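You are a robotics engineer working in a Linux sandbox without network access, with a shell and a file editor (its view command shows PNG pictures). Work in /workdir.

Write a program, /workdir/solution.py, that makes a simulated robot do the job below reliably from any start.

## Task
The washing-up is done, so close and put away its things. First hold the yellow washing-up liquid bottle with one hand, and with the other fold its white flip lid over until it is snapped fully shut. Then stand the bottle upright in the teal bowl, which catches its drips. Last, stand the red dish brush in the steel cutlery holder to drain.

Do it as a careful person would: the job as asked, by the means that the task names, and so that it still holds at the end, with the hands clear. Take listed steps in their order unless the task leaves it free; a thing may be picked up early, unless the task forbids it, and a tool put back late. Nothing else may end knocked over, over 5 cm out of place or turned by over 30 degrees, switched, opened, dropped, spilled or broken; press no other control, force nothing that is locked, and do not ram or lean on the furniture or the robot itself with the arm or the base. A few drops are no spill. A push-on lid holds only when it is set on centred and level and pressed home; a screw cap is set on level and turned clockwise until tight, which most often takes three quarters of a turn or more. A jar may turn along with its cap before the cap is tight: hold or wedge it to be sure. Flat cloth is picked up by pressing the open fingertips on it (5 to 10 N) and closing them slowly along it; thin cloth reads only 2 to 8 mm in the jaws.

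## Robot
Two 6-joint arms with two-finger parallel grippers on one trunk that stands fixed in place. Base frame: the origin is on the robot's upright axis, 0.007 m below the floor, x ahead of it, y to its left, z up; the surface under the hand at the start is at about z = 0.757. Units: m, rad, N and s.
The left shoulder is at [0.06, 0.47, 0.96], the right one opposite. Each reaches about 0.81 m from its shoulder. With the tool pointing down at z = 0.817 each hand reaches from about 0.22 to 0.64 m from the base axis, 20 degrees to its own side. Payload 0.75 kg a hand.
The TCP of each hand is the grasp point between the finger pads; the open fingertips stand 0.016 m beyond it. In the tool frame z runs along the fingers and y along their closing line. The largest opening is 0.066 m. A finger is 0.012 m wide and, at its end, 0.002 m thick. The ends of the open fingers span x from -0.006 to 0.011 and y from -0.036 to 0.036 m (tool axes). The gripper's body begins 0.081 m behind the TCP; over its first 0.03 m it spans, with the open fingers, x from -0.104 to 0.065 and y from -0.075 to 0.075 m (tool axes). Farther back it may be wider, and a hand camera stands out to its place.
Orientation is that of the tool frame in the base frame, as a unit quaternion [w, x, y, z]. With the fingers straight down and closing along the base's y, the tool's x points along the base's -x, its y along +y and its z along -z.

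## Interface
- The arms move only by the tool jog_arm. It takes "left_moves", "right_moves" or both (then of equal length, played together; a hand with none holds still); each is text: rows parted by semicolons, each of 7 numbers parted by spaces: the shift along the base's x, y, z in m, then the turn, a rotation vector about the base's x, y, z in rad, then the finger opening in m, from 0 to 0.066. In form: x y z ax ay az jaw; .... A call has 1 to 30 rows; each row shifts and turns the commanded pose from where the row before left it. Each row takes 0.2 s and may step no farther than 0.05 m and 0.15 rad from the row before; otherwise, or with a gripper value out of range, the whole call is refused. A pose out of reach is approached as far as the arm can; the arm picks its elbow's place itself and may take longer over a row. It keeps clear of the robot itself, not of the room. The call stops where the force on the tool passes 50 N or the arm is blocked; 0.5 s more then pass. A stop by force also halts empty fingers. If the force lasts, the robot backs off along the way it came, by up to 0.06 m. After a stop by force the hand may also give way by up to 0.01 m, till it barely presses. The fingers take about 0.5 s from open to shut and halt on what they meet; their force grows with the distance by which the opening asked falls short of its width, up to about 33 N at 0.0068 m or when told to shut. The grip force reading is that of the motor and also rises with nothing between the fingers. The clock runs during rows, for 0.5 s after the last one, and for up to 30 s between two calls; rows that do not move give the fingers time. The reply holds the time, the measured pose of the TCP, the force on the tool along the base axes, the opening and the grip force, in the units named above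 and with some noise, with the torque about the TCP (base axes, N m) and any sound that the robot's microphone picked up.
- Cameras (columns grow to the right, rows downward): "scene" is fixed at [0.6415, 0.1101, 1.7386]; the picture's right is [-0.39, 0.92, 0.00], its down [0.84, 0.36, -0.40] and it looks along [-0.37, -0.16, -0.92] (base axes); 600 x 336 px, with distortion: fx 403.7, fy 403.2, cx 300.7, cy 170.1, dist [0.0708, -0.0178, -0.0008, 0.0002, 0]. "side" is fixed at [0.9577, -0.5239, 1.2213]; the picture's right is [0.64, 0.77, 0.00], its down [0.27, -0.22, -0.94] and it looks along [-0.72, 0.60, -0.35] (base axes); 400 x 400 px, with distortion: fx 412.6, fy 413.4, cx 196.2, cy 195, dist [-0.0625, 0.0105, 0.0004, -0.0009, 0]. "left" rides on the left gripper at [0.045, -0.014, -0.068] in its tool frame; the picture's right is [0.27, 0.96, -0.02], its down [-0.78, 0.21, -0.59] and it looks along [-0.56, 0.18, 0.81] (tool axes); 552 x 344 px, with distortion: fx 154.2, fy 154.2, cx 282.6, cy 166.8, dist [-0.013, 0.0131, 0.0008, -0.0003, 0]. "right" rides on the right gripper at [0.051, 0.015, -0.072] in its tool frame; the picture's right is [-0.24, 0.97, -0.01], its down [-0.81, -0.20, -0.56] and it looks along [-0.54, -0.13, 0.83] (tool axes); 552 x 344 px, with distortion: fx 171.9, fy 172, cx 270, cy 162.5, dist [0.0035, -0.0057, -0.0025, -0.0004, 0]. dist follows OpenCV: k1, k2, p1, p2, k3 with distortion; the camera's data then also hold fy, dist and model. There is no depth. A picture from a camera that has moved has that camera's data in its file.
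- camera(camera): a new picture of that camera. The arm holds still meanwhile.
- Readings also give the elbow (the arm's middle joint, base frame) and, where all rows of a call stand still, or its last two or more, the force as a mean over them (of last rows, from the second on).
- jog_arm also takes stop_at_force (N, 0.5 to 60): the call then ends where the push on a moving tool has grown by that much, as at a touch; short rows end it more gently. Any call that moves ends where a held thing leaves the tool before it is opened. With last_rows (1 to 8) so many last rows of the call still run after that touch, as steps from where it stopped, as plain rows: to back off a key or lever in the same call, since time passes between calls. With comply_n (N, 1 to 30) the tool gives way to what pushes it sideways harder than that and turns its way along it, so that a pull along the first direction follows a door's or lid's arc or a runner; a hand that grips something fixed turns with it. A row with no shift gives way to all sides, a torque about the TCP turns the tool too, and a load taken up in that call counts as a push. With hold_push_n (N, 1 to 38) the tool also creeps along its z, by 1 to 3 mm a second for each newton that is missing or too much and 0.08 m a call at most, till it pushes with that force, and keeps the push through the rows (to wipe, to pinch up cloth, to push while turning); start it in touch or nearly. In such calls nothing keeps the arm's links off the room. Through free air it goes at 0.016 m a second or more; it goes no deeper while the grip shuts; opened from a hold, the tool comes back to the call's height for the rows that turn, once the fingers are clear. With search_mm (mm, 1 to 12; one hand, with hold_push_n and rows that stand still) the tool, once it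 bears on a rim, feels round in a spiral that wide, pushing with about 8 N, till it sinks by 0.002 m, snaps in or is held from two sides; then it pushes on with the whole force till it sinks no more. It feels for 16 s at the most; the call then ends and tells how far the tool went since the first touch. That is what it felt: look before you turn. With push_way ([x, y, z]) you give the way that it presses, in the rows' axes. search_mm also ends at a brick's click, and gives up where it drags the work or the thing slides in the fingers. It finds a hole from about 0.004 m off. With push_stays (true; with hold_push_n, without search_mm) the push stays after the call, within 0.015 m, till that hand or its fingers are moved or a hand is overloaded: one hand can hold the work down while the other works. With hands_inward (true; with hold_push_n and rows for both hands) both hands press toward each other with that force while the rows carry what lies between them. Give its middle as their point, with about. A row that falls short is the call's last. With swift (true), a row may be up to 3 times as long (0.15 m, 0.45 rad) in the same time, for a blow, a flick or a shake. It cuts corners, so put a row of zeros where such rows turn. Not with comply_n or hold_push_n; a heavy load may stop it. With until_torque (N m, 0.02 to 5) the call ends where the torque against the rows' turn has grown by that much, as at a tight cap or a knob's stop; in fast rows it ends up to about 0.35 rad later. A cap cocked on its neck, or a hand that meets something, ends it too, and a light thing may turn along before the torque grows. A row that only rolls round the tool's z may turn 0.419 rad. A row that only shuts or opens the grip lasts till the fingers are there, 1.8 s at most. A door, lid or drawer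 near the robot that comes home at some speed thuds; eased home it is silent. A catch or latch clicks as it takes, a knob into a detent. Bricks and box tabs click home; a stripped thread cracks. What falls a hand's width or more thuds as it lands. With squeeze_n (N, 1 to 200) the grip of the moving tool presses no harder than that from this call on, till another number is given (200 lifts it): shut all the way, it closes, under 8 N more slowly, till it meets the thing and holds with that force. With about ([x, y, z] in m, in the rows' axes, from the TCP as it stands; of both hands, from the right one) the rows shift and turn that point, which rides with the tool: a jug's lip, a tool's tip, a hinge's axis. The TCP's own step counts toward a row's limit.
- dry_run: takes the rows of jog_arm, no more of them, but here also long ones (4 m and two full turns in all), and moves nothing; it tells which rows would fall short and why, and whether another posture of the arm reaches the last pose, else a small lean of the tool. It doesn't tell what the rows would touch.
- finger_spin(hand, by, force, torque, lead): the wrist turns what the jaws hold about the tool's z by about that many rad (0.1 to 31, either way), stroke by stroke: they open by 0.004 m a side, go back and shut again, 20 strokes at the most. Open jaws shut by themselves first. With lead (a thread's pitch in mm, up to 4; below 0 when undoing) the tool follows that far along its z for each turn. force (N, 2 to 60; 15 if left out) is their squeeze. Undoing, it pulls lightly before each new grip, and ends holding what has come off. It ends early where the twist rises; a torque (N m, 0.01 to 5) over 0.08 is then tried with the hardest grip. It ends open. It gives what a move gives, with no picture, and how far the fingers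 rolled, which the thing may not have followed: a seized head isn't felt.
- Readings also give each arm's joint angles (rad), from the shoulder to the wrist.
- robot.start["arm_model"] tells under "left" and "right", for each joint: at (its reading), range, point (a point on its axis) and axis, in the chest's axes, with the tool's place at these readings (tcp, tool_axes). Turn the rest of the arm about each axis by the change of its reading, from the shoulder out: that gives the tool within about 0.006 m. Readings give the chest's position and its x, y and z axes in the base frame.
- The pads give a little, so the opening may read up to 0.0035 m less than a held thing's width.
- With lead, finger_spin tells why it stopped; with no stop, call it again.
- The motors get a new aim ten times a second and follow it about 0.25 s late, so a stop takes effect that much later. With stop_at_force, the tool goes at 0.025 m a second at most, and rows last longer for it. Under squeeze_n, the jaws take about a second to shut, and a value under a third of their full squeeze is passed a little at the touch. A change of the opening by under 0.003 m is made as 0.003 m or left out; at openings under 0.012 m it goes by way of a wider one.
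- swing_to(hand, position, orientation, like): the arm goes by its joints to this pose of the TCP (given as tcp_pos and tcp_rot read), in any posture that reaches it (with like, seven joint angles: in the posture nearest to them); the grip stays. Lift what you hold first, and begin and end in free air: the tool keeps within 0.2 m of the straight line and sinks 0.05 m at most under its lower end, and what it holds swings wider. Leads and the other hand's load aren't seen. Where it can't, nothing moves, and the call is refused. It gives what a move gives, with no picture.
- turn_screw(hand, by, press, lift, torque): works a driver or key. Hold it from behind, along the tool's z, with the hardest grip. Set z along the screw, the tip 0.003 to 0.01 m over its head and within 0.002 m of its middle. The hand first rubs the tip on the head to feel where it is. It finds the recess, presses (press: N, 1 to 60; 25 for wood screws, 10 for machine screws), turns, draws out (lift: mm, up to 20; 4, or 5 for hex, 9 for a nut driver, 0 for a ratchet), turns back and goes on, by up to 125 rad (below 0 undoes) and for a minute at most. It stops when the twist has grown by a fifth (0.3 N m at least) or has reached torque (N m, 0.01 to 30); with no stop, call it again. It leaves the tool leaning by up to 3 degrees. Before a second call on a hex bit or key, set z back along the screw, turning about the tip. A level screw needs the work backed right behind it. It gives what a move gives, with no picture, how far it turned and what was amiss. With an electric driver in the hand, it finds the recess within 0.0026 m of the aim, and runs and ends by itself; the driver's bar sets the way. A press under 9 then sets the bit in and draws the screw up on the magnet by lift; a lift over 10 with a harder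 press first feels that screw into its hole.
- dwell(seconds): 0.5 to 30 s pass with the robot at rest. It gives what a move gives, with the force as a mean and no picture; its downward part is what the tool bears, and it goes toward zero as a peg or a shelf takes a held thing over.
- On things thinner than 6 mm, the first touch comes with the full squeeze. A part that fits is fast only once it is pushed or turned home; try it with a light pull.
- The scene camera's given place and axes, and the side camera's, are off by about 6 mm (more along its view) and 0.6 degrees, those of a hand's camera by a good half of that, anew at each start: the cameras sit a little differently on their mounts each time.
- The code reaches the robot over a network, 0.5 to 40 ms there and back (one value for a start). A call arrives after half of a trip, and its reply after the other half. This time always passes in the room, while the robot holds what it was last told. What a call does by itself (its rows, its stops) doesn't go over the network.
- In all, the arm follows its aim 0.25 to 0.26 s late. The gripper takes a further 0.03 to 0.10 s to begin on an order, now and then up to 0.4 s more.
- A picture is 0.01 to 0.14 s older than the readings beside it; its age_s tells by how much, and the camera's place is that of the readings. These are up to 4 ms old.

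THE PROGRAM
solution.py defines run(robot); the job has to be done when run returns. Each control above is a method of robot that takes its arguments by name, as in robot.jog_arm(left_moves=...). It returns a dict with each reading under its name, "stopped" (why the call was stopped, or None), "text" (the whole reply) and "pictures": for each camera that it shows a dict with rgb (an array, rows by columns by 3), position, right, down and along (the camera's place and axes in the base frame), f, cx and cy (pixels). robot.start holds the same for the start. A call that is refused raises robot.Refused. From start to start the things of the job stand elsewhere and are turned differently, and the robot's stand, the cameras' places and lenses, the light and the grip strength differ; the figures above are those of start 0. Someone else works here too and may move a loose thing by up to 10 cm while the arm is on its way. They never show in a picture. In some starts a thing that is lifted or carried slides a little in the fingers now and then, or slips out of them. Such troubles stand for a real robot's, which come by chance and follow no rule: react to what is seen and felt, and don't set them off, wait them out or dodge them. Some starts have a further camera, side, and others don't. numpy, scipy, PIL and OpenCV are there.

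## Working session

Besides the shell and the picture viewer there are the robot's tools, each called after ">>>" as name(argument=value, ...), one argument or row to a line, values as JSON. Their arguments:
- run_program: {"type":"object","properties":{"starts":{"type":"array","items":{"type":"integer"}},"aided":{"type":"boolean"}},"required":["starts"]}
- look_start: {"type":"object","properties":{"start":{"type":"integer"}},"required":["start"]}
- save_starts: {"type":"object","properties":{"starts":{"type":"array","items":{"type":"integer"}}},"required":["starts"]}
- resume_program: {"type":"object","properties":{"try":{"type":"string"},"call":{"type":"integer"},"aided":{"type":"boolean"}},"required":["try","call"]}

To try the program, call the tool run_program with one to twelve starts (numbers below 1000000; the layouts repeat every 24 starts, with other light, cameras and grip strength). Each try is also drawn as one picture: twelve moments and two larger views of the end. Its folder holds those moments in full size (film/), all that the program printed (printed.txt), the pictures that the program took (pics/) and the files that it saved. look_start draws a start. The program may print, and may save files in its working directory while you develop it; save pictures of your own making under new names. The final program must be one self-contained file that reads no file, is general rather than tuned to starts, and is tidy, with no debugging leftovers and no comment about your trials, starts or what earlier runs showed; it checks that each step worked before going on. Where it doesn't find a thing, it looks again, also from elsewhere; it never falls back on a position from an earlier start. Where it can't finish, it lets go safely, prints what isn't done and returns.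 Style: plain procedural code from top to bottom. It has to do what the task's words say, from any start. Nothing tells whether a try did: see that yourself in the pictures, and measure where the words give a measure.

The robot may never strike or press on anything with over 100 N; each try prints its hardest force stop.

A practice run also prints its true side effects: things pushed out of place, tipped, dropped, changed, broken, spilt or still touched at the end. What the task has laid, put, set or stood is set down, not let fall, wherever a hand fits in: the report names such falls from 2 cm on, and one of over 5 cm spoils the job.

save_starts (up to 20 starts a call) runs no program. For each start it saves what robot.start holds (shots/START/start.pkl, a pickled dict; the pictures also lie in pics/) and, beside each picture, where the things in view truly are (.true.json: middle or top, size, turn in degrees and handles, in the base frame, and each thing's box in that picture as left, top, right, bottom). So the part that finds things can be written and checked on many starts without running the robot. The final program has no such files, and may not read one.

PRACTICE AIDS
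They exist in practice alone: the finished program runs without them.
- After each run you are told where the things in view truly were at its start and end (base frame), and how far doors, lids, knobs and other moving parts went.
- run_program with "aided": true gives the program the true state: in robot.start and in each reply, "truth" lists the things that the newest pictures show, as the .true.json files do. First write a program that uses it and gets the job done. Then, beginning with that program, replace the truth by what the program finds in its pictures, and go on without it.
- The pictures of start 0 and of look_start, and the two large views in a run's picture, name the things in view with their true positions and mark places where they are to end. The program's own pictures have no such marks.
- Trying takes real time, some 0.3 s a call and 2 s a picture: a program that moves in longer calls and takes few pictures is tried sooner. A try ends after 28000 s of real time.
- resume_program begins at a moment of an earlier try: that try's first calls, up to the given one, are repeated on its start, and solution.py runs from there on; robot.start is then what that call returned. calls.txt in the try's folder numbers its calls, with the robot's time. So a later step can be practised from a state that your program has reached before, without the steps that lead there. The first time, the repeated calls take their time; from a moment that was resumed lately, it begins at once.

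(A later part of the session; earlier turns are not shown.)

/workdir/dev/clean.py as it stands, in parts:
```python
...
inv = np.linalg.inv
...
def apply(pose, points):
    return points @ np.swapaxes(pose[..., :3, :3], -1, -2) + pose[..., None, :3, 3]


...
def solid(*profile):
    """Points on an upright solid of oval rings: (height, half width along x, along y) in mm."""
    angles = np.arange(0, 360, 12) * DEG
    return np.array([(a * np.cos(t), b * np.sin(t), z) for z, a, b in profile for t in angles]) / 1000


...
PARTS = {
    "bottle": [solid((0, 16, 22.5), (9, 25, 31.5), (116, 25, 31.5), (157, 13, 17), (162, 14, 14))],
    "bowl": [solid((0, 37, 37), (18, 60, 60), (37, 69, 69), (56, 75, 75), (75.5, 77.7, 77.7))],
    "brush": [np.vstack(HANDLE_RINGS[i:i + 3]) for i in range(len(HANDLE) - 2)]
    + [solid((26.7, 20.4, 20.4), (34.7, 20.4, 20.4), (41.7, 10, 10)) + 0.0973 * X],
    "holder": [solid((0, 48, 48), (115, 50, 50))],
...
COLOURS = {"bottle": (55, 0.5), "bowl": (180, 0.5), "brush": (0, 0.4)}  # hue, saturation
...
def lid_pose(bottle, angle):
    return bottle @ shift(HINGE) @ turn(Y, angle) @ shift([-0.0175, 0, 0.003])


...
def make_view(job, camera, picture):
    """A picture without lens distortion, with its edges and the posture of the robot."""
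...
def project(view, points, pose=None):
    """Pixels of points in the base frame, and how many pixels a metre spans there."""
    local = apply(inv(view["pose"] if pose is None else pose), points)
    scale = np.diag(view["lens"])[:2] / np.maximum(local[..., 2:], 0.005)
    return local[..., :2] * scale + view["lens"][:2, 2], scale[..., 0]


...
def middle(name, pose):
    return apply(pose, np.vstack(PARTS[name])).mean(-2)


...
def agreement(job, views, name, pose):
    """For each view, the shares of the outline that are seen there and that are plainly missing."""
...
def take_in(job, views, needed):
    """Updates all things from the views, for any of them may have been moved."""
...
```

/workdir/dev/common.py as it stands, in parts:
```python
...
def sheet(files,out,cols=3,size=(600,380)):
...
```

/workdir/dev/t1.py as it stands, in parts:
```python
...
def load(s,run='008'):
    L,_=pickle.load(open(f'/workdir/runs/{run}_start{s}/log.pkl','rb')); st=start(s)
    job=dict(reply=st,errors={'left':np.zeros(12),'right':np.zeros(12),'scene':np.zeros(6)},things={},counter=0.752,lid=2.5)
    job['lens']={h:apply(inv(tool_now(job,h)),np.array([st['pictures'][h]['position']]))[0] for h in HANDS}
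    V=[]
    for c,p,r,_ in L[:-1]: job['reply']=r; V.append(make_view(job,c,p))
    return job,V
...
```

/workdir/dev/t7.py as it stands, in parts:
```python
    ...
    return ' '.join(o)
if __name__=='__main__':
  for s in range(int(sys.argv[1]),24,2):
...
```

>>> run_program(
  starts=[0,7,13],
  aided=true,
)

```text
start 0: the program ran to its end; ended at 588 s after 525 calls; force stops 0; side effects: spoon holder tipped; spoon holder was pushed out of place; picture: runs/009_start0/film.png
truly, at the start (base frame, m): washing-up liquid bottle middle [0.406, -0.101, 0.847], turned -9.0 degrees; flip lid middle [0.439, -0.106, 0.947], turned to 144.8 degrees (shut 0.0, open 150.0); bowl top [0.485, 0.163, 0.764], turned 56.0 degrees; dish brush middle [0.284, -0.151, 0.777], turned 84.0 degrees; spoon holder top [0.433, -0.244, 0.761], turned 35.0 degrees; steel spoon holder middle [0.433, -0.244, 0.815], turned 35.0 degrees; flask cup middle [0.578, -0.399, 0.989], turned -92.0 degrees; teal bowl middle [0.485, 0.163, 0.795], turned 56.0 degrees; vacuum flask middle [0.578, -0.399, 0.884], turned -92.0 degrees; big wash pot middle [0.383, -0.488, 0.82], turned -135.0 degrees; steel wok turner middle [0.479, -0.503, 0.858], turned 170.0 degrees
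truly, at the end (base frame, m): washing-up liquid bottle middle [0.489, 0.162, 0.854]; flip lid middle [0.489, 0.162, 0.95], turned to 0.0 degrees (shut 0.0, open 150.0); dish brush middle [0.582, -0.287, 0.778], turned -15.0 degrees; spoon holder top [0.386, -0.226, 0.804], turned 67.0 degrees; steel spoon holder middle [0.436, -0.247, 0.805], turned 67.0 degrees; big wash pot middle [0.383, -0.488, 0.82], turned -135.0 degrees; flask cup middle [0.578, -0.399, 0.989], turned -92.0 degrees; steel wok turner middle [0.479, -0.503, 0.858], turned 170.0 degrees; teal bowl middle [0.486, 0.164, 0.795], turned 56.0 degrees; vacuum flask middle [0.578, -0.399, 0.884], turned -92.0 degrees
truly, parts that move: flip lid turns from 0 (shut) to 150 (open) degrees: 144.8 at the start, -0 to 144.8 on the way, 0 at the end; soap dispenser pump slides from 0 (shut) to 13 (open) mm: -0 at the start, -0 to -0 on the way, -0 at the end; blue tap lever turns from 0 (shut) to 90 (open) degrees: 0 at the start, 0 to 0 on the way, 0 at the end
Trouble: the holder is not to be seen
Trouble: the holder is not to be seen
Trouble: the holder is not to be seen
Trouble: the holder is not to be seen
Trouble: the holder is not to be seen
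Trouble: the holder is not to be seen
Trouble: the holder is not to be seen
Trouble: the holder is not to be seen
Not done: stand the brush in the holder

start 7: the program ran to its end; ended at 775 s after 670 calls; force stops 0; side effects: none; picture: runs/009_start7/film.png
truly, at the start (base frame, m): washing-up liquid bottle middle [0.442, -0.026, 0.843], turned -133.0 degrees; flip lid middle [0.419, -0.051, 0.942], turned to 150.0 degrees (shut 0.0, open 150.0); bowl top [0.406, 0.213, 0.76], turned 72.0 degrees; dish brush middle [0.305, -0.04, 0.773], turned -84.0 degrees; spoon holder top [0.462, -0.223, 0.757], turned -4.0 degrees; steel spoon holder middle [0.462, -0.223, 0.811], turned -4.0 degrees; teal bowl middle [0.406, 0.213, 0.79], turned 72.0 degrees; flask cup middle [0.614, -0.306, 0.985], turned 19.0 degrees; vacuum flask middle [0.614, -0.306, 0.88], turned 19.0 degrees; big wash pot middle [0.474, -0.462, 0.816], turned -121.0 degrees; steel wok turner middle [0.571, -0.454, 0.854], turned -176.0 degrees
truly, at the end (base frame, m): washing-up liquid bottle middle [0.406, 0.212, 0.85]; flip lid middle [0.406, 0.213, 0.945], turned to 0.0 degrees (shut 0.0, open 150.0); bowl top [0.406, 0.213, 0.76], turned 72.0 degrees; dish brush middle [0.328, -0.029, 0.773], turned -84.0 degrees; spoon holder top [0.462, -0.223, 0.757], turned -4.0 degrees; teal bowl middle [0.406, 0.213, 0.79], turned 72.0 degrees; steel spoon holder middle [0.462, -0.223, 0.811], turned -4.0 degrees; blue tap lever middle [0.394, -0.605, 1.205], turned to 0.0 degrees (shut 0.0, open 90.0); flask cup middle [0.614, -0.306, 0.985], turned 19.0 degrees; big wash pot middle [0.474, -0.462, 0.816], turned -121.0 degrees
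truly, parts that move: flip lid turns from 0 (shut) to 150 (open) degrees: 150 at the start, -0 to 150 on the way, 0 at the end; blue tap lever turns from 0 (shut) to 90 (open) degrees: 0 at the start, 0 to 0 on the way, 0 at the end
Trouble: the holder is not to be seen
Trouble: the holder is not to be seen
Trouble: the holder is not to be seen
Trouble: the holder is not to be seen
Trouble: the holder is not to be seen
Trouble: the holder is not to be seen
Trouble: the holder is not to be seen
Trouble: the holder is not to be seen
Not done: stand the brush in the holder

start 13: the program ran to its end; ended at 368 s after 330 calls; force stops 0; side effects: none; picture: runs/009_start13/film.png
truly, at the start (base frame, m): washing-up liquid bottle middle [0.394, 0.148, 0.841], turned 168.0 degrees; flip lid middle [0.361, 0.154, 0.94], turned to 150.0 degrees (shut 0.0, open 150.0); bowl top [0.346, 0.301, 0.758], turned 117.0 degrees; dish brush middle [0.266, -0.073, 0.771], turned 99.0 degrees; spoon holder top [0.431, -0.094, 0.755], turned -164.0 degrees; steel spoon holder middle [0.431, -0.094, 0.809], turned -164.0 degrees; teal bowl middle [0.346, 0.301, 0.789], turned 117.0 degrees; flask cup middle [0.441, 0.545, 0.983], turned 56.0 degrees
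truly, at the end (base frame, m): washing-up liquid bottle middle [0.349, 0.301, 0.848]; flip lid middle [0.35, 0.301, 0.944], turned to 0.0 degrees (shut 0.0, open 150.0); bowl top [0.346, 0.301, 0.758], turned 117.0 degrees; dish brush middle [0.468, -0.099, 0.857], turned -9.0 degrees; spoon holder top [0.43, -0.094, 0.755], turned -164.0 degrees; teal bowl middle [0.346, 0.301, 0.789], turned 117.0 degrees; blue tap lever middle [0.363, -0.611, 1.203], turned to 0.0 degrees (shut 0.0, open 90.0); steel wok turner middle [0.522, -0.359, 0.852], turned -123.0 degrees; big wash pot middle [0.471, -0.441, 0.814], turned -68.0 degrees; steel spoon holder middle [0.43, -0.094, 0.809], turned -164.0 degrees; flask cup middle [0.441, 0.545, 0.983], turned 56.0 degrees
truly, parts that move: flip lid turns from 0 (shut) to 150 (open) degrees: 150 at the start, 0 to 150 on the way, 0 at the end; blue tap lever turns from 0 (shut) to 90 (open) degrees: 0 at the start, 0 to 0 on the way, 0 at the end
Trouble: the arm stopped: stopped in row 6 (left hand): the held thing left the tool; the commanded pose is now the measured one
Trouble: there is no free way for the bottle
Done: the lid is shut, the bottle is in the bowl, the brush is in the holder.
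```

```bash
cd /workdir/runs; grep -v swing 009_start0/trace.txt | head -120 | cut -c1-190 | sed 's/ q \[.*//' 
```

```text
CAL 0.7569 [('bottle', 0.9), ('bowl', 0.97), ('brush', 0.96)]
LOOK 0 34.7 bote[2,3,0]y-8 t0 q0.90 bowe[1,4,0] q0.97 brue[2,3,0]y83 t0 q0.96 hole[2,3,0] q7.72 lid 140 (144 y-9) 1.8s
FOLD None
PLAN bottle right b-1 m0.02 c1.2 q[ 0.7  0.4  2.2 -0.6 -0.9  0.2] [408,-98,757]y-90
  jaw r 0.066 0.0659 0.1
LOOK 1 44.5 bote[2,1,0]y-10 t0 q0.99 bowe[1,3,-1] q0.94 brue[2,2,0]y83 t0 q1.00 hole[4,6,0] q1.53 lid 145 (144 y-9) 0.6s
  move 47.4 r 2 [391,-132,916] e [-1,-2,-1] r0.5 F [-8,-8,5] o 0.0659
  move 48.1 r 1 [391,-132,916] e [0,1,0] r0.4 F [-10,-5,4] o 0.0659
LOOK 2 49.1 bote[2,1,0]y-7 t0 q1.00 bowe[1,3,-1] q0.92 brue[2,2,0]y83 t0 q0.98 hole[312,317,0] q1.92 lid 150 (144 y-9) 0.6s
  move 51.2 r 1 [410,-98,909] e [-2,-1,-1] r0.1 F [-10,-7,6] o 0.0659
  move 51.9 r 1 [410,-98,909] e [1,1,0] r0.2 F [-9,-8,4] o 0.0659
  jaw r 0.0 0.0277 9.0
  move 61.9 r 26 [410,-98,924] e [1,-1,-3] r2.2 F [-4,-17,2] o 0.0272
  move 62.6 r 1 [410,-98,924] e [0,-1,-8] r1.4 F [7,16,-12] o 0.0272
  move 63.3 r 1 [410,-98,924] e [0,1,0] r0.3 F [6,18,-12] o 0.0272
  move 64.0 r 1 [410,-98,917] e [0,0,4] r0.8 F [2,6,-1] o 0.0272
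  move 65.2 r 1 [410,-98,917] e [1,-1,4] r0.7 F [-6,-15,1] o 0.0272
  move 65.9 r 1 [410,-98,917] e [1,0,0] r0.2 F [-4,-17,1] o 0.0272
  move 66.8 r 2 [410,-98,907] e [0,1,1] r0.3 F [-6,-15,3] o 0.0272
  jaw r 0.035 0.0352 0.0
  jaw r 0.066 0.0659 0.0
  move 71.8 r 2 [344,-75,1009] e [0,2,-4] r0.5 F [1,-2,-8] o 0.0659
LOOK 3 76.4 bote[1,3,0]y-96 t0 q0.90 bowe[1,4,0] q0.95 brue[2,2,0]y83 t0 q0.98 hole[4,4,0] q2.88 lid 140 (144 y-96) 0.6s
FOLD ['left b-1 m0.02 c0.1 q[-1.3  1.   0.9 -1.6 -1.1  1.2]', 'right b1 m0.02 c-0.5 ang[ 0. 48.]']
  jaw l 0.066 0.0659 0.2
LOOK 4 83.5 bote[1,4,0]y-97 t0 q0.86 bowe[1,4,1] q0.93 brue[2,3,0]y83 t0 q0.97 hole[4,4,0] q2.50 lid 145 (144 y-96) 1.0s
  move 86.6 l 2 [375,-92,916] e [0,3,-1] r0.5 F [-6,22,4] o 0.0659
  move 87.4 l 1 [375,-92,916] e [-1,-1,0] r0.2 F [-4,23,5] o 0.0659
LOOK 5 88.4 bote[1,3,0]y-99 t0 q1.00 bowe[1,3,1] q0.91 brue[2,2,0]y83 t0 q0.97 hole[4,4,0] q2.69 lid 145 (144 y-96) 0.6s
  move 90.7 l 1 [414,-99,909] e [1,0,1] r0.6 F [-8,24,6] o 0.0659
  jaw l 0.0 0.0274 8.8
  jaw r 0.0 0.0 25.3
LOOK 6 98.9 bote[3,4,-1]y-99 t0 q0.94 bowe[1,4,1] q0.86 brue[2,2,0]y83 t0 q0.96 hole[4,4,0] q1.91 lid 140 (144 y-96) 0.7s
  move 101.4 r 1 [399,-191,946] e [-1,1,2] r0.7 F [3,0,7] o 0.0
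  move 102.1 r 1 [399,-191,946] e [0,0,-1] r0.4 F [1,0,5] o 0.0
  move 103.2 r 1 [404,-161,946] e [-1,-1,-2] r0.6 F [-11,-8,0] o 0.0
  move 104.2 r 1 [406,-150,960] e [2,0,0] r0.3 F [-4,-3,-6] o 0.0
  move 105.1 r 1 [407,-140,971] e [0,0,1] r0.3 F [-7,-5,-6] o 0.0
  move 105.8 r 1 [409,-127,977] e [0,-1,-1] r0.4 F [-12,-10,-2] o 0.0
  move 106.7 r 1 [412,-113,976] e [0,0,-1] r0.4 F [-12,-10,0] o 0.0
  move 107.4 r 1 [414,-101,971] e [0,0,0] r0.3 F [-12,-10,-1] o 0.0
  move 108.1 r 1 [414,-96,968] e [0,1,-1] r0.2 F [-13,-10,0] o 0.0
  * 108.8 jog_arm {'heard': 'click'}
  move 108.8 r 1 [414,-96,958] e [-1,1,4] r0.7 F [4,3,9] o 0.0
  move 110.0 r 1 [414,-96,1005] e [2,-1,-10] r0.9 F [-2,-1,-10] o 0.0
  move 112.6 r 1 [398,-199,1027] e [1,2,8] r0.5 F [14,8,1] o 0.0
LOOK 7 113.6 bote[2,3,-2]y-103 t0 q0.94 bowe[1,4,0] q0.91 brue[2,2,0]y83 t0 q0.97 hole[4,6,0] q1.52 lid 5 (0 y-96) 0.7s
  jaw r 0.066 0.0657 0.1
  jaw l 0.035 0.0348 0.0
  jaw l 0.066 0.0657 0.0
  move 122.6 l 2 [347,-86,1009] e [-1,-3,-6] r0.7 F [1,3,-8] o 0.0657
LOOK 8 126.6 bote[1,3,0]y-96 t0 q0.89 bowe[1,4,0] q0.93 brue[2,2,0]y83 t0 q0.98 hole[4,4,0] q2.82 lid 5 (0 y-96) 0.6s
PLAN bottle left b-1 m0.02 c0.1 q[-1.3  0.9  1.1 -1.5 -1.   1. ] [486,167,764]y-69
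  jaw l 0.066 0.0657 0.2
LOOK 9 133.4 bote[1,3,0]y-94 t0 q0.95 bowe[1,4,1] q0.93 brue[2,2,0]y83 t0 q0.96 hole[4,4,0] q2.55 lid 5 (0 y-96) 0.5s
  move 136.3 l 2 [376,-89,916] e [1,2,0] r0.5 F [-6,20,6] o 0.0657
  move 137.0 l 1 [376,-89,916] e [-1,-1,-1] r0.2 F [-6,21,5] o 0.0657
LOOK 10 138.0 bote[1,4,0]y-94 t0 q0.89 bowe[1,4,1] q0.90 brue[2,2,0]y83 t0 q0.98 hole[4,4,0] q2.79 lid 5 (0 y-96) 0.5s
  move 140.0 l 1 [413,-99,909] e [1,1,0] r0.1 F [-8,22,4] o 0.0657
  jaw l 0.0 0.0274 10.0
  move 150.3 l 21 [489,167,1018] e [1,-1,-4] r1.1 F [10,-16,-8] o 0.027
  move 151.1 l 1 [489,167,1018] e [0,0,0] r0.2 F [10,-16,-8] o 0.027
LOOK 11 152.1 bote[0,4,-3]y-81 t2 q0.98 bow[487,167,765] q0.96 brue[2,2,0]y83 t0 q0.97 hole[4,4,0] q2.55 lid 5 (0 y-72) 0.6s
  move 155.1 l 8 [487,168,1018] e [-2,-1,4] r0.5 F [-8,16,-2] o 0.027
  move 156.0 l 1 [487,168,1018] e [0,0,0] r0.3 F [-9,13,-1] o 0.027
  move 157.9 l 1 [487,168,926] e [-1,3,3] r0.2 F [3,-4,3] o 0.0268
  move 159.2 l 1 [487,168,926] e [0,1,-2] r0.4 F [-10,14,1] o 0.0268
  move 159.9 l 1 [487,168,926] e [1,-1,0] r0.4 F [-1,3,-8] o 0.0268
  move 160.8 l 2 [487,168,916] e [0,-1,3] r0.7 F [3,-2,1] o 0.0268
LOOK 12 161.8 bote[-2,3,3]y-67 t6 q0.89 bow[487,167,765] q0.99 brue[2,2,0]y83 t0 q0.97 hole[4,4,0] q2.57 lid 5 (0 y-61) 0.6s
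  jaw l 0.035 0.0348 0.0
  jaw l 0.066 0.0657 0.0
  move 167.6 l 2 [423,142,1005] e [1,0,-1] r0.5 F [-1,4,-7] o 0.0657
LOOK 13 172.1 bote[-2,4,1]y-79 t0 q0.99 bowe[1,2,0] q0.92 brue[2,3,0]y83 t0 q0.99 hole[4,4,0] q2.55 lid 5 (0 y-62) 0.6s
LOOK 14 174.0 bote[-2,4,1]y-79 t0 q0.98 bowe[1,2,0] q0.92 brue[2,3,0]y83 t0 q0.99 hole[4,4,0] q2.56 lid 5 (0 y-62) 0.6s
PLAN brush right b1 m0.02 c0.0 q[ 1.   0.5  1.8 -0.   0.9 -0.5] [482,-257,866]y-19
  jaw r 0.045 0.0446 0.2
LOOK 15 180.6 bote[5,2,26]y-62 t8 q0.79 bowe[1,2,0] q0.90 brue[2,2,0]y83 t0 q1.00 hole[4,4,0] q1.88 lid 5 (0 y-62) 0.8s
  move 183.8 r 2 [291,-107,832] e [-3,0,1] r0.5 F [3,4,6] o 0.0446
  move 184.5 r 1 [291,-107,832] e [1,-2,-1] r0.6 F [-9,-11,2] o 0.0446
  move 185.2 r 1 [291,-107,832] e [0,0,0] r0.2 F [-8,-15,0] o 0.0446
LOOK 16 186.2 bote[4,3,26]y-60 t8 q0.80 bow[487,166,764] q0.91 brue[3,1,0]y84 t0 q0.98 hole[4,4,0] q1.32 lid 5 (0 y-62) 0.8s
  move 191.1 r 2 [290,-107,1067] e [4,4,-5] r0.6 F [-8,-14,-9] o 0.0446
LOOK 17 194.1 bote[1,3,-7]y113 t0 q0.91 bow[487,166,764] q0.94 brue[2,2,0]y84 t0 q0.98 hole[4,4,0] q2.14 lid 5 (0 y-62) 0.7s
PLAN brush right b1 m0.02 c2.8 q[ 1.   0.6  1.7  0.1  1.2 -0.6] [482,-257,866]y-19
  jaw r 0.045 0.0446 0.1
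LOOK 18 200.2 bote[0,3,-7]y113 t0 q0.86 bow[487,166,764] q0.94 brue[3,2,0]y84 t0 q1.00 hole[4,4,0] q1.85 lid 5 (0 y-62) 1.0s
  move 203.6 r 2 [263,-133,837] e [-1,0,2] r0.4 F [3,3,6] o 0.0446
  move 204.3 r 1 [263,-133,837] e [0,-2,-1] r0.4 F [-11,-14,1] o 0.0446
LOOK 19 205.3 bote[-1,4,-7]y112 t0 q0.87 bow[487,166,764] q0.94 brue[4,1,0]y84 t0 q0.94 hole[4,4,0] q1.44 lid 5 (0 y-62) 0.5s
  move 207.3 r 1 [253,-143,799] e [0,1,1] r0.4 F [2,3,4] o 0.0446
  jaw r 0.0 0.0163 33.2
  move 218.0 r 36 [469,-254,1073] e [3,3,4] r1.2 F [-5,-2,1] o 0.0163
  move 218.7 r 1 [469,-254,1073] e [2,1,0] r0.3 F [12,12,2] o 0.0163
LOOK 20 219.7 bote[-8,6,-6]y113 t0 q0.87 bow[487,166,764] q0.94 brue[4,3,0]y-21 t59 q0.93 hole[4,4,0] q1.52 lid 5 (0 y-62) 0.6s
  move 223.4 r 11 [466,-253,1070] e [-1,0,3] r0.5 F [1,2,6] o 0.0163
  move 224.1 r 1 [466,-253,1070] e [0,-1,0] r0.2 F [1,1,6] o 0.0163
  move 226.6 r 1 [466,-253,933] e [-2,0,2] r0.2 F [2,2,5] o 0.0163
  move 227.3 r 1 [466,-253,933] e [2,-1,0] r0.4 F [-8,-4,3] o 0.0163
  move 228.1 r 1 [466,-253,933] e [-1,0,-2] r0.2 F [-5,-5,-4] o 0.0163
  move 229.0 r 2 [466,-253,923] e [0,-1,2] r0.4 F [2,4,7] o 0.0163
LOOK 21 230.0 bote[-11,8,-6]y114 t0 q0.85 bow[487,166,765] q0.94 brue[3,3,1]y-20 t58 q0.94 hole[5,2,0] q1.56 lid 5 (0 y-62) 0.9s
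  jaw r 0.024 0.0243 0.0
  jaw r 0.045 0.0452 0.1
  move 236.2 r 2 [417,-253,1046] e [1,3,1] r0.4 F [0,-1,-10] o 0.0452
LOOK 22 238.9 bote[1,3,-6]y116 t0 q0.93 bow[487,167,765] q0.95 brue[3,3,-1]y-14 t0 q0.83 hole[52,-16,-43] q0.31 lid 5 (0 y-62) 1.9s
  !! take_in the holder is not to be seen
  jaw l 0.066 0.0657 0.1
  jaw r 0.066 0.0659 0.1
LOOK 23 277.2 bote[2,4,-4]y120 t0 q0.91 bowe[0,2,0] q0.92 brue[0,4,-1]y-14 t0 q0.84 hole[52,-16,-43] q0.47 lid 5 (0 y-62) 6.8s
LOOK 24 285.0 bote[1,3,-4]y111 t0 q0.98 bowe[1,2,0] q0.91 brue[2,4,-1]y-14 t0 q0.86 hole[52,-16,-43] q0.23 lid 5 (0 y-62) 1.7s
LOOK 25 288.1 bote[1,3,-4]y112 t0 q0.98 bow[487,166,764] q0.91 brue[2,4,-1]y-14 t0 q0.84 hole[52,-16,-43] q0.22 lid 5 (0 y-62) 1.7s
  !! take_in the holder is not to be seen
  jaw l 0.066 0.0657 0.1
  jaw r 0.066 0.0659 0.1
LOOK 26 325.8 bote[2,5,-3]y125 t0 q0.89 bowe[0,3,0] q0.92 brue[2,3,-1]y-14 t0 q0.84 hole[52,-16,-43] q0.52 lid 5 (0 y-62) 7.0s
LOOK 27 333.8 bote[-1,4,-3]y110 t0 q0.87 bowe[1,3,0] q0.96 brue[2,3,-1]y-14 t0 q0.84 hole[52,-16,-43] q0.38 lid 5 (0 y-62) 2.1s
LOOK 28 337.2 bote[-1,4,-3]y110 t0 q0.86 bowe[1,3,0] q0.96 brue[3,3,-1]y-14 t0 q0.84 hole[52,-16,-43] q0.38 lid 5 (0 y-62) 2.1s
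  !! take_in the holder is not to be seen
  jaw l 0.066 0.0657 0.0
```

View /workdir/runs/009_start13/film.png

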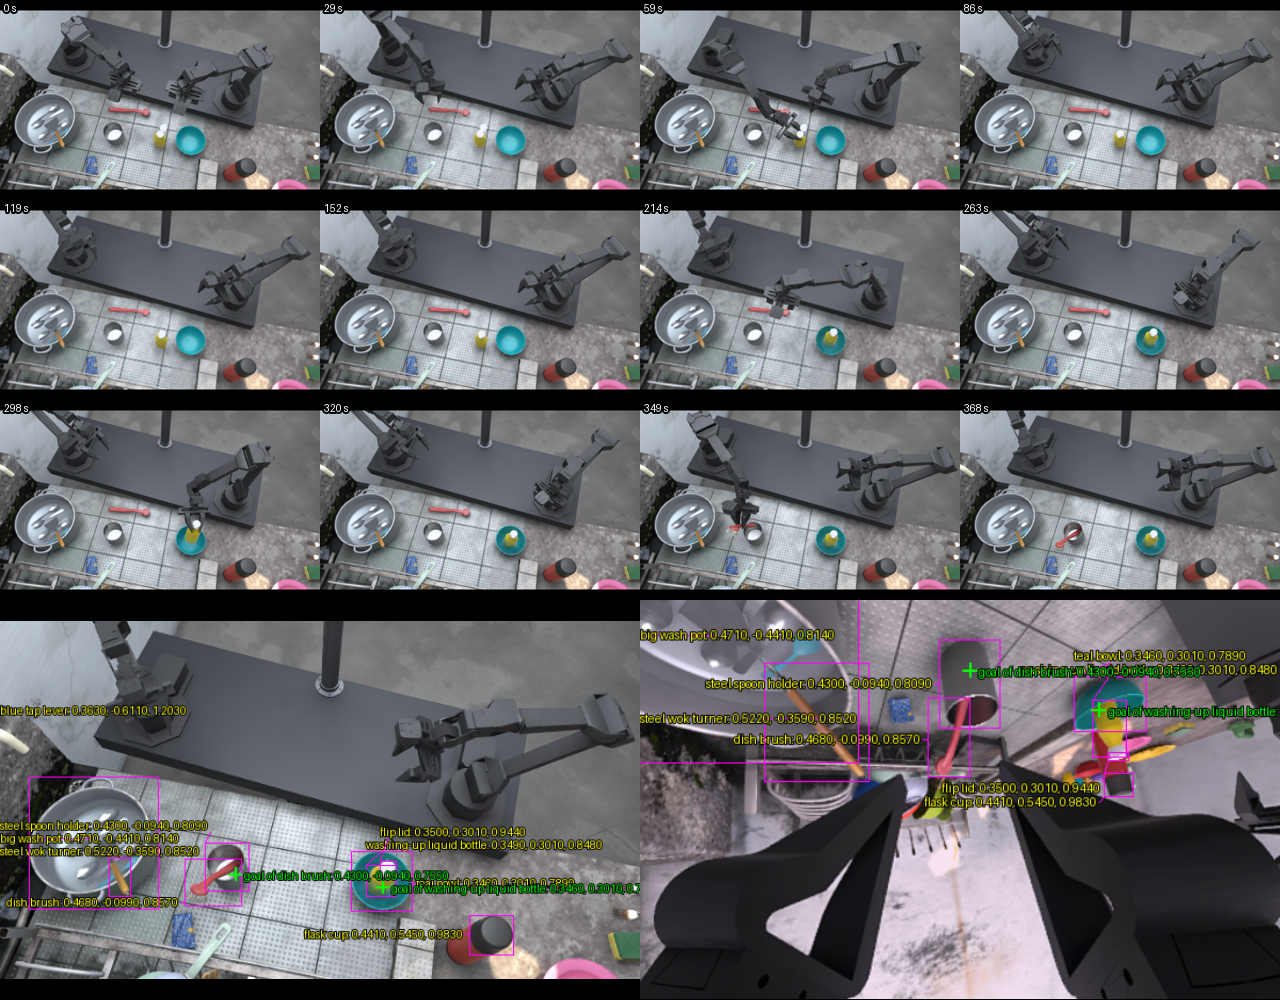

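```bash
cd /workdir/runs; grep -E 'LOOK|PLAN|!!|\*' 009_start13/trace.txt | sed -n 7,40p | sed 's/ bow.* bru/ bru/; s/ lid.*//' | cut -c1-120;  grep -E 'LOOK|PLAN|!!|\*' 009_start7/trace.txt | sed -n 12,22p | sed 's/ bow.* bru/ bru/; s/ lid.*//' | cut -c1-120; cd ../dev; cat > rv.py <<'E'
import sys
from common import *
from clean import *
np.set_printoptions(suppress=True,precision=2,linewidth=200)
def looks(run): return pickle.load(open(f'/workdir/runs/{run}/looks.pkl','rb'))[0]
def replay(L):
    job,pics,needed=L; V=[]
    for c,p,r in pics: job['reply']=r; V.append(make_view(job,c,p))
    return job,V
def draw(job,v,zoom=None):
    im=np.clip(v['rgb'],0,255).astype(np.uint8)[:,:,::-1].copy()
    cv2.drawContours(im,cv2.findContours((~v['clear']).astype(np.uint8),cv2.RETR_LIST,1)[0],-1,(255,0,255),1)
    k=1;o=np.zeros(2)
    if zoom is not None:
        u,sc=project(v,np.array([zoom[0]])); k=170/(sc[0]*zoom[1]); o=170-k*u[0]
        if k<0.8: k=1;o=np.zeros(2)
        else: im=cv2.warpAffine(im,np.c_[np.eye(2)*k,o],(340,340),flags=cv2.INTER_CUBIC)
    for n,P in job['things'].items():
        for part in PARTS[n]+([apply(lid_pose(np.eye(4),job['lid']),solid((-3,17,17),(3,17,17)))] if n=='bottle' else []):
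            if apply(inv(v['pose'])@P,part)[:,2].min()>0: cv2.polylines(im,[cv2.convexHull(np.round((project(v,apply(P,part))[0]*k+o)*16).astype(np.int32))],True,(255,0,0),1,cv2.LINE_AA,4)
    return im
if __name__=='__main__':
    ims=[]
    for a in sys.argv[1:]:
        run,i,n=a.split(':'); job,V=replay(looks(run)[int(i)]); take_in(job,V,())
        if n in COLOURS: print(a,*agreement(job,V,n,job['things'][n]))
        ims+=[draw(job,v,(middle(n,job['things'][n]),0.17) if n else None) for v in (V if len(V)<4 else [V[0],V[4],V[8]])]
    sheet(ims,'/workdir/pics/a.png',3,(460,300))
E
python rv.py 009_start7:14:holder 009_start13:8:bottle
```

```text
LOOK 5 85.6 bote[-1,2,-2]y171 t0 q0.80 brue[2,2,-1]y99 t0 q0.96 hole[1,3,-1] q3.40
PLAN bottle left b-1 m0.02 c0.0 q[-1.2  0.5  2.  -1.4 -1.3  0.5] [344,302,757]y-170
LOOK 6 93.2 bote[-1,2,-2]y168 t0 q0.79 brue[2,1,-1]y99 t0 q0.97 hole[1,3,-1] q2.39
LOOK 7 97.5 bote[1,4,-1]y169 t0 q0.98 brue[2,1,-1]y99 t0 q0.97 hole[1,3,-1] q2.37
  * 104.3 jog_arm {'stopped in row 6 (left hand)': 'the held thing left the tool; the commanded pose is now the measured
  !! command the arm stopped: stopped in row 6 (left hand): the held thing left the tool; the commanded pose is now the 
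LOOK 8 148.8 bote[-1,2,-2]y166 t0 q0.92 brue[2,1,-1]y99 t0 q0.92 hole[2,3,-1] q9.75
LOOK 9 151.7 bote[-1,2,-2]y166 t0 q0.92 brue[2,2,-1]y99 t0 q0.93 hole[1,3,-1] q3.44
PLAN bottle left b-1 m0.02 c0.0 q[-1.2  0.5  2.  -1.4 -1.3  0.6] [344,302,757]y180
LOOK 10 159.2 bote[-1,1,-2]y163 t0 q0.99 brue[2,1,-1]y99 t0 q0.97 hole[1,3,-1] q2.48
LOOK 11 164.0 bote[0,3,-2]y171 t0 q0.96 brue[2,1,-1]y99 t0 q0.99 hole[1,3,-1] q2.47
LOOK 12 174.9 bote[1,5,-3]y175 t6 q1.00 brue[2,1,-1]y99 t0 q0.97 hole[1,3,-1] q2.47
LOOK 13 183.3 bote[-1,4,-1]y171 t8 q0.95 brue[2,1,-1]y99 t0 q0.97 hole[1,3,-1] q2.47
LOOK 14 231.4 bote[-3,1,-1]y170 t8 q0.93 brue[2,1,-1]y99 t0 q0.92 hole[2,3,-1] q12.03
LOOK 15 234.2 bote[-4,1,-1]y147 t8 q0.99 brue[2,2,-1]y99 t0 q0.98 hole[1,3,-1] q3.45
PLAN bottle left b-1 m0.02 c0.1 q[-1.1  0.2  2.5 -1.5 -1.2  0.5] [344,302,757]y160
LOOK 16 241.8 bote[-4,1,-1]y165 t8 q1.00 brue[2,1,-1]y99 t0 q0.98 hole[1,3,-1] q2.44
LOOK 17 247.6 bote[0,3,-1]y135 t8 q0.93 brue[2,1,-2]y99 t0 q0.99 hole[1,3,-1] q2.42
PLAN bottle left b-1 m0.02 c0.1 q[-1.1  0.3  2.5 -1.6 -1.3  0.5] [344,302,757]y140
LOOK 18 256.6 bote[-3,1,-1]y167 t8 q1.00 brue[1,1,-2]y99 t0 q0.97 hole[1,3,-1] q2.34
LOOK 19 262.5 bote[-1,3,-1]y122 t8 q0.97 brue[2,2,-2]y99 t0 q0.98 hole[1,3,-1] q2.35
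PLAN bottle left b-1 m0.02 c0.1 q[-1.1  0.2  2.6 -1.3 -1.2  0.4] [344,302,757]y140
LOOK 20 270.2 bote[-3,1,-1]y166 t8 q0.98 brue[1,2,-2]y99 t0 q0.97 hole[1,3,-1] q2.35
LOOK 21 276.1 bote[-4,-1,-2]y174 t8 q0.97 brue[2,2,-2]y99 t0 q0.98 hole[1,3,-1] q2.35
PLAN bottle left b-1 m0.02 c0.1 q[-1.1  0.2  2.5 -1.5 -1.2  0.5] [344,302,756]y180
LOOK 22 283.8 bote[-4,0,-2]y173 t8 q0.98 brue[1,2,-2]y99 t0 q0.97 hole[3,4,-1] q2.38
LOOK 23 287.9 bote[-2,4,-1]y-179 t8 q0.97 brue[1,2,-2]y99 t0 q0.98 hole[3,4,-1] q2.37
LOOK 24 297.6 bote[1,4,-2]y175 t3 q1.00 brue[1,2,-2]y99 t0 q0.97 hole[1,3,-1] q2.36
LOOK 25 305.3 bote[-1,4,0]y172 t4 q1.00 brue[1,2,-2]y99 t0 q0.97 hole[1,3,-1] q2.40
LOOK 26 317.6 bote[-1,2,0]y-178 t0 q0.94 brue[2,2,-2]y99 t0 q0.98 hole[1,3,-1] q2.36
LOOK 27 319.6 bote[-1,2,0]y-178 t0 q0.95 brue[2,2,-2]y99 t0 q0.98 hole[1,3,-1] q2.37
PLAN brush right b1 m0.02 c1.6 q[ 1.1  1.   1.   0.   1.6 -0.7] [479,-100,859]y-10
LOOK 28 327.3 bote[-2,3,0]y161 t0 q0.94 brue[2,1,-2]y99 t0 q0.97 hole[1,3,-1] q1.73
LOOK 29 332.0 bote[-14,3,1]y-153 t0 q1.00 brue[2,1,-2]y99 t0 q0.93 hole[1,3,-1] q1.65
LOOK 9 117.1 bote[2,2,-3]y-106 t3 q0.92 brue[-1,1,-1]y-84 t0 q0.99 hole[2,0,-1] q2.24
LOOK 10 127.3 bote[2,-1,-1]y-129 t0 q0.99 brue[-1,1,-1]y-84 t0 q0.98 hole[2,0,-1] q2.25
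LOOK 11 129.3 bote[2,-1,-1]y-122 t0 q1.00 brue[-1,1,-2]y-84 t0 q0.98 hole[2,0,-1] q2.25
PLAN brush right b1 m0.02 c0.0 q[ 1.   0.6  1.6 -0.   0.9 -0.7] [509,-240,861]y-19
LOOK 12 136.1 bote[2,1,-1]y-125 t0 q0.80 brue[-1,1,-2]y-84 t0 q0.86 hole[1,-2,-1] q1.35
LOOK 13 142.2 bote[2,1,-1]y-121 t0 q0.93 brue[-1,1,-2]y-84 t0 q0.97 hole[1,-2,-1] q1.13
LOOK 14 154.4 bote[2,1,-1]y-125 t0 q0.89 brue[0,-3,0]y-18 t63 q0.92 hol[463,-225,756] q0.44
  !! take_in the holder is not to be seen
LOOK 15 209.7 bote[3,3,2]y-91 t3 q0.91 brue[-1,1,-1]y-84 t0 q0.91 hole[2,0,-1] q7.04
LOOK 16 213.2 bote[2,0,2]y-110 t3 q0.97 brue[-1,1,-1]y-84 t0 q0.98 hole[2,0,-1] q2.26
LOOK 17 215.1 bote[2,0,2]y-113 t3 q0.96 brue[-1,1,-1]y-84 t0 q0.98 hole[2,0,-1] q2.26
009_start13:8:bottle [0.82 0.74 0.89 0.55 0.26 0.04 0.66 0.82 0.68 0.78 0.78] [0.   0.14 0.   0.06 0.03 0.   0.13 0.   0.19 0.   0.06]
```

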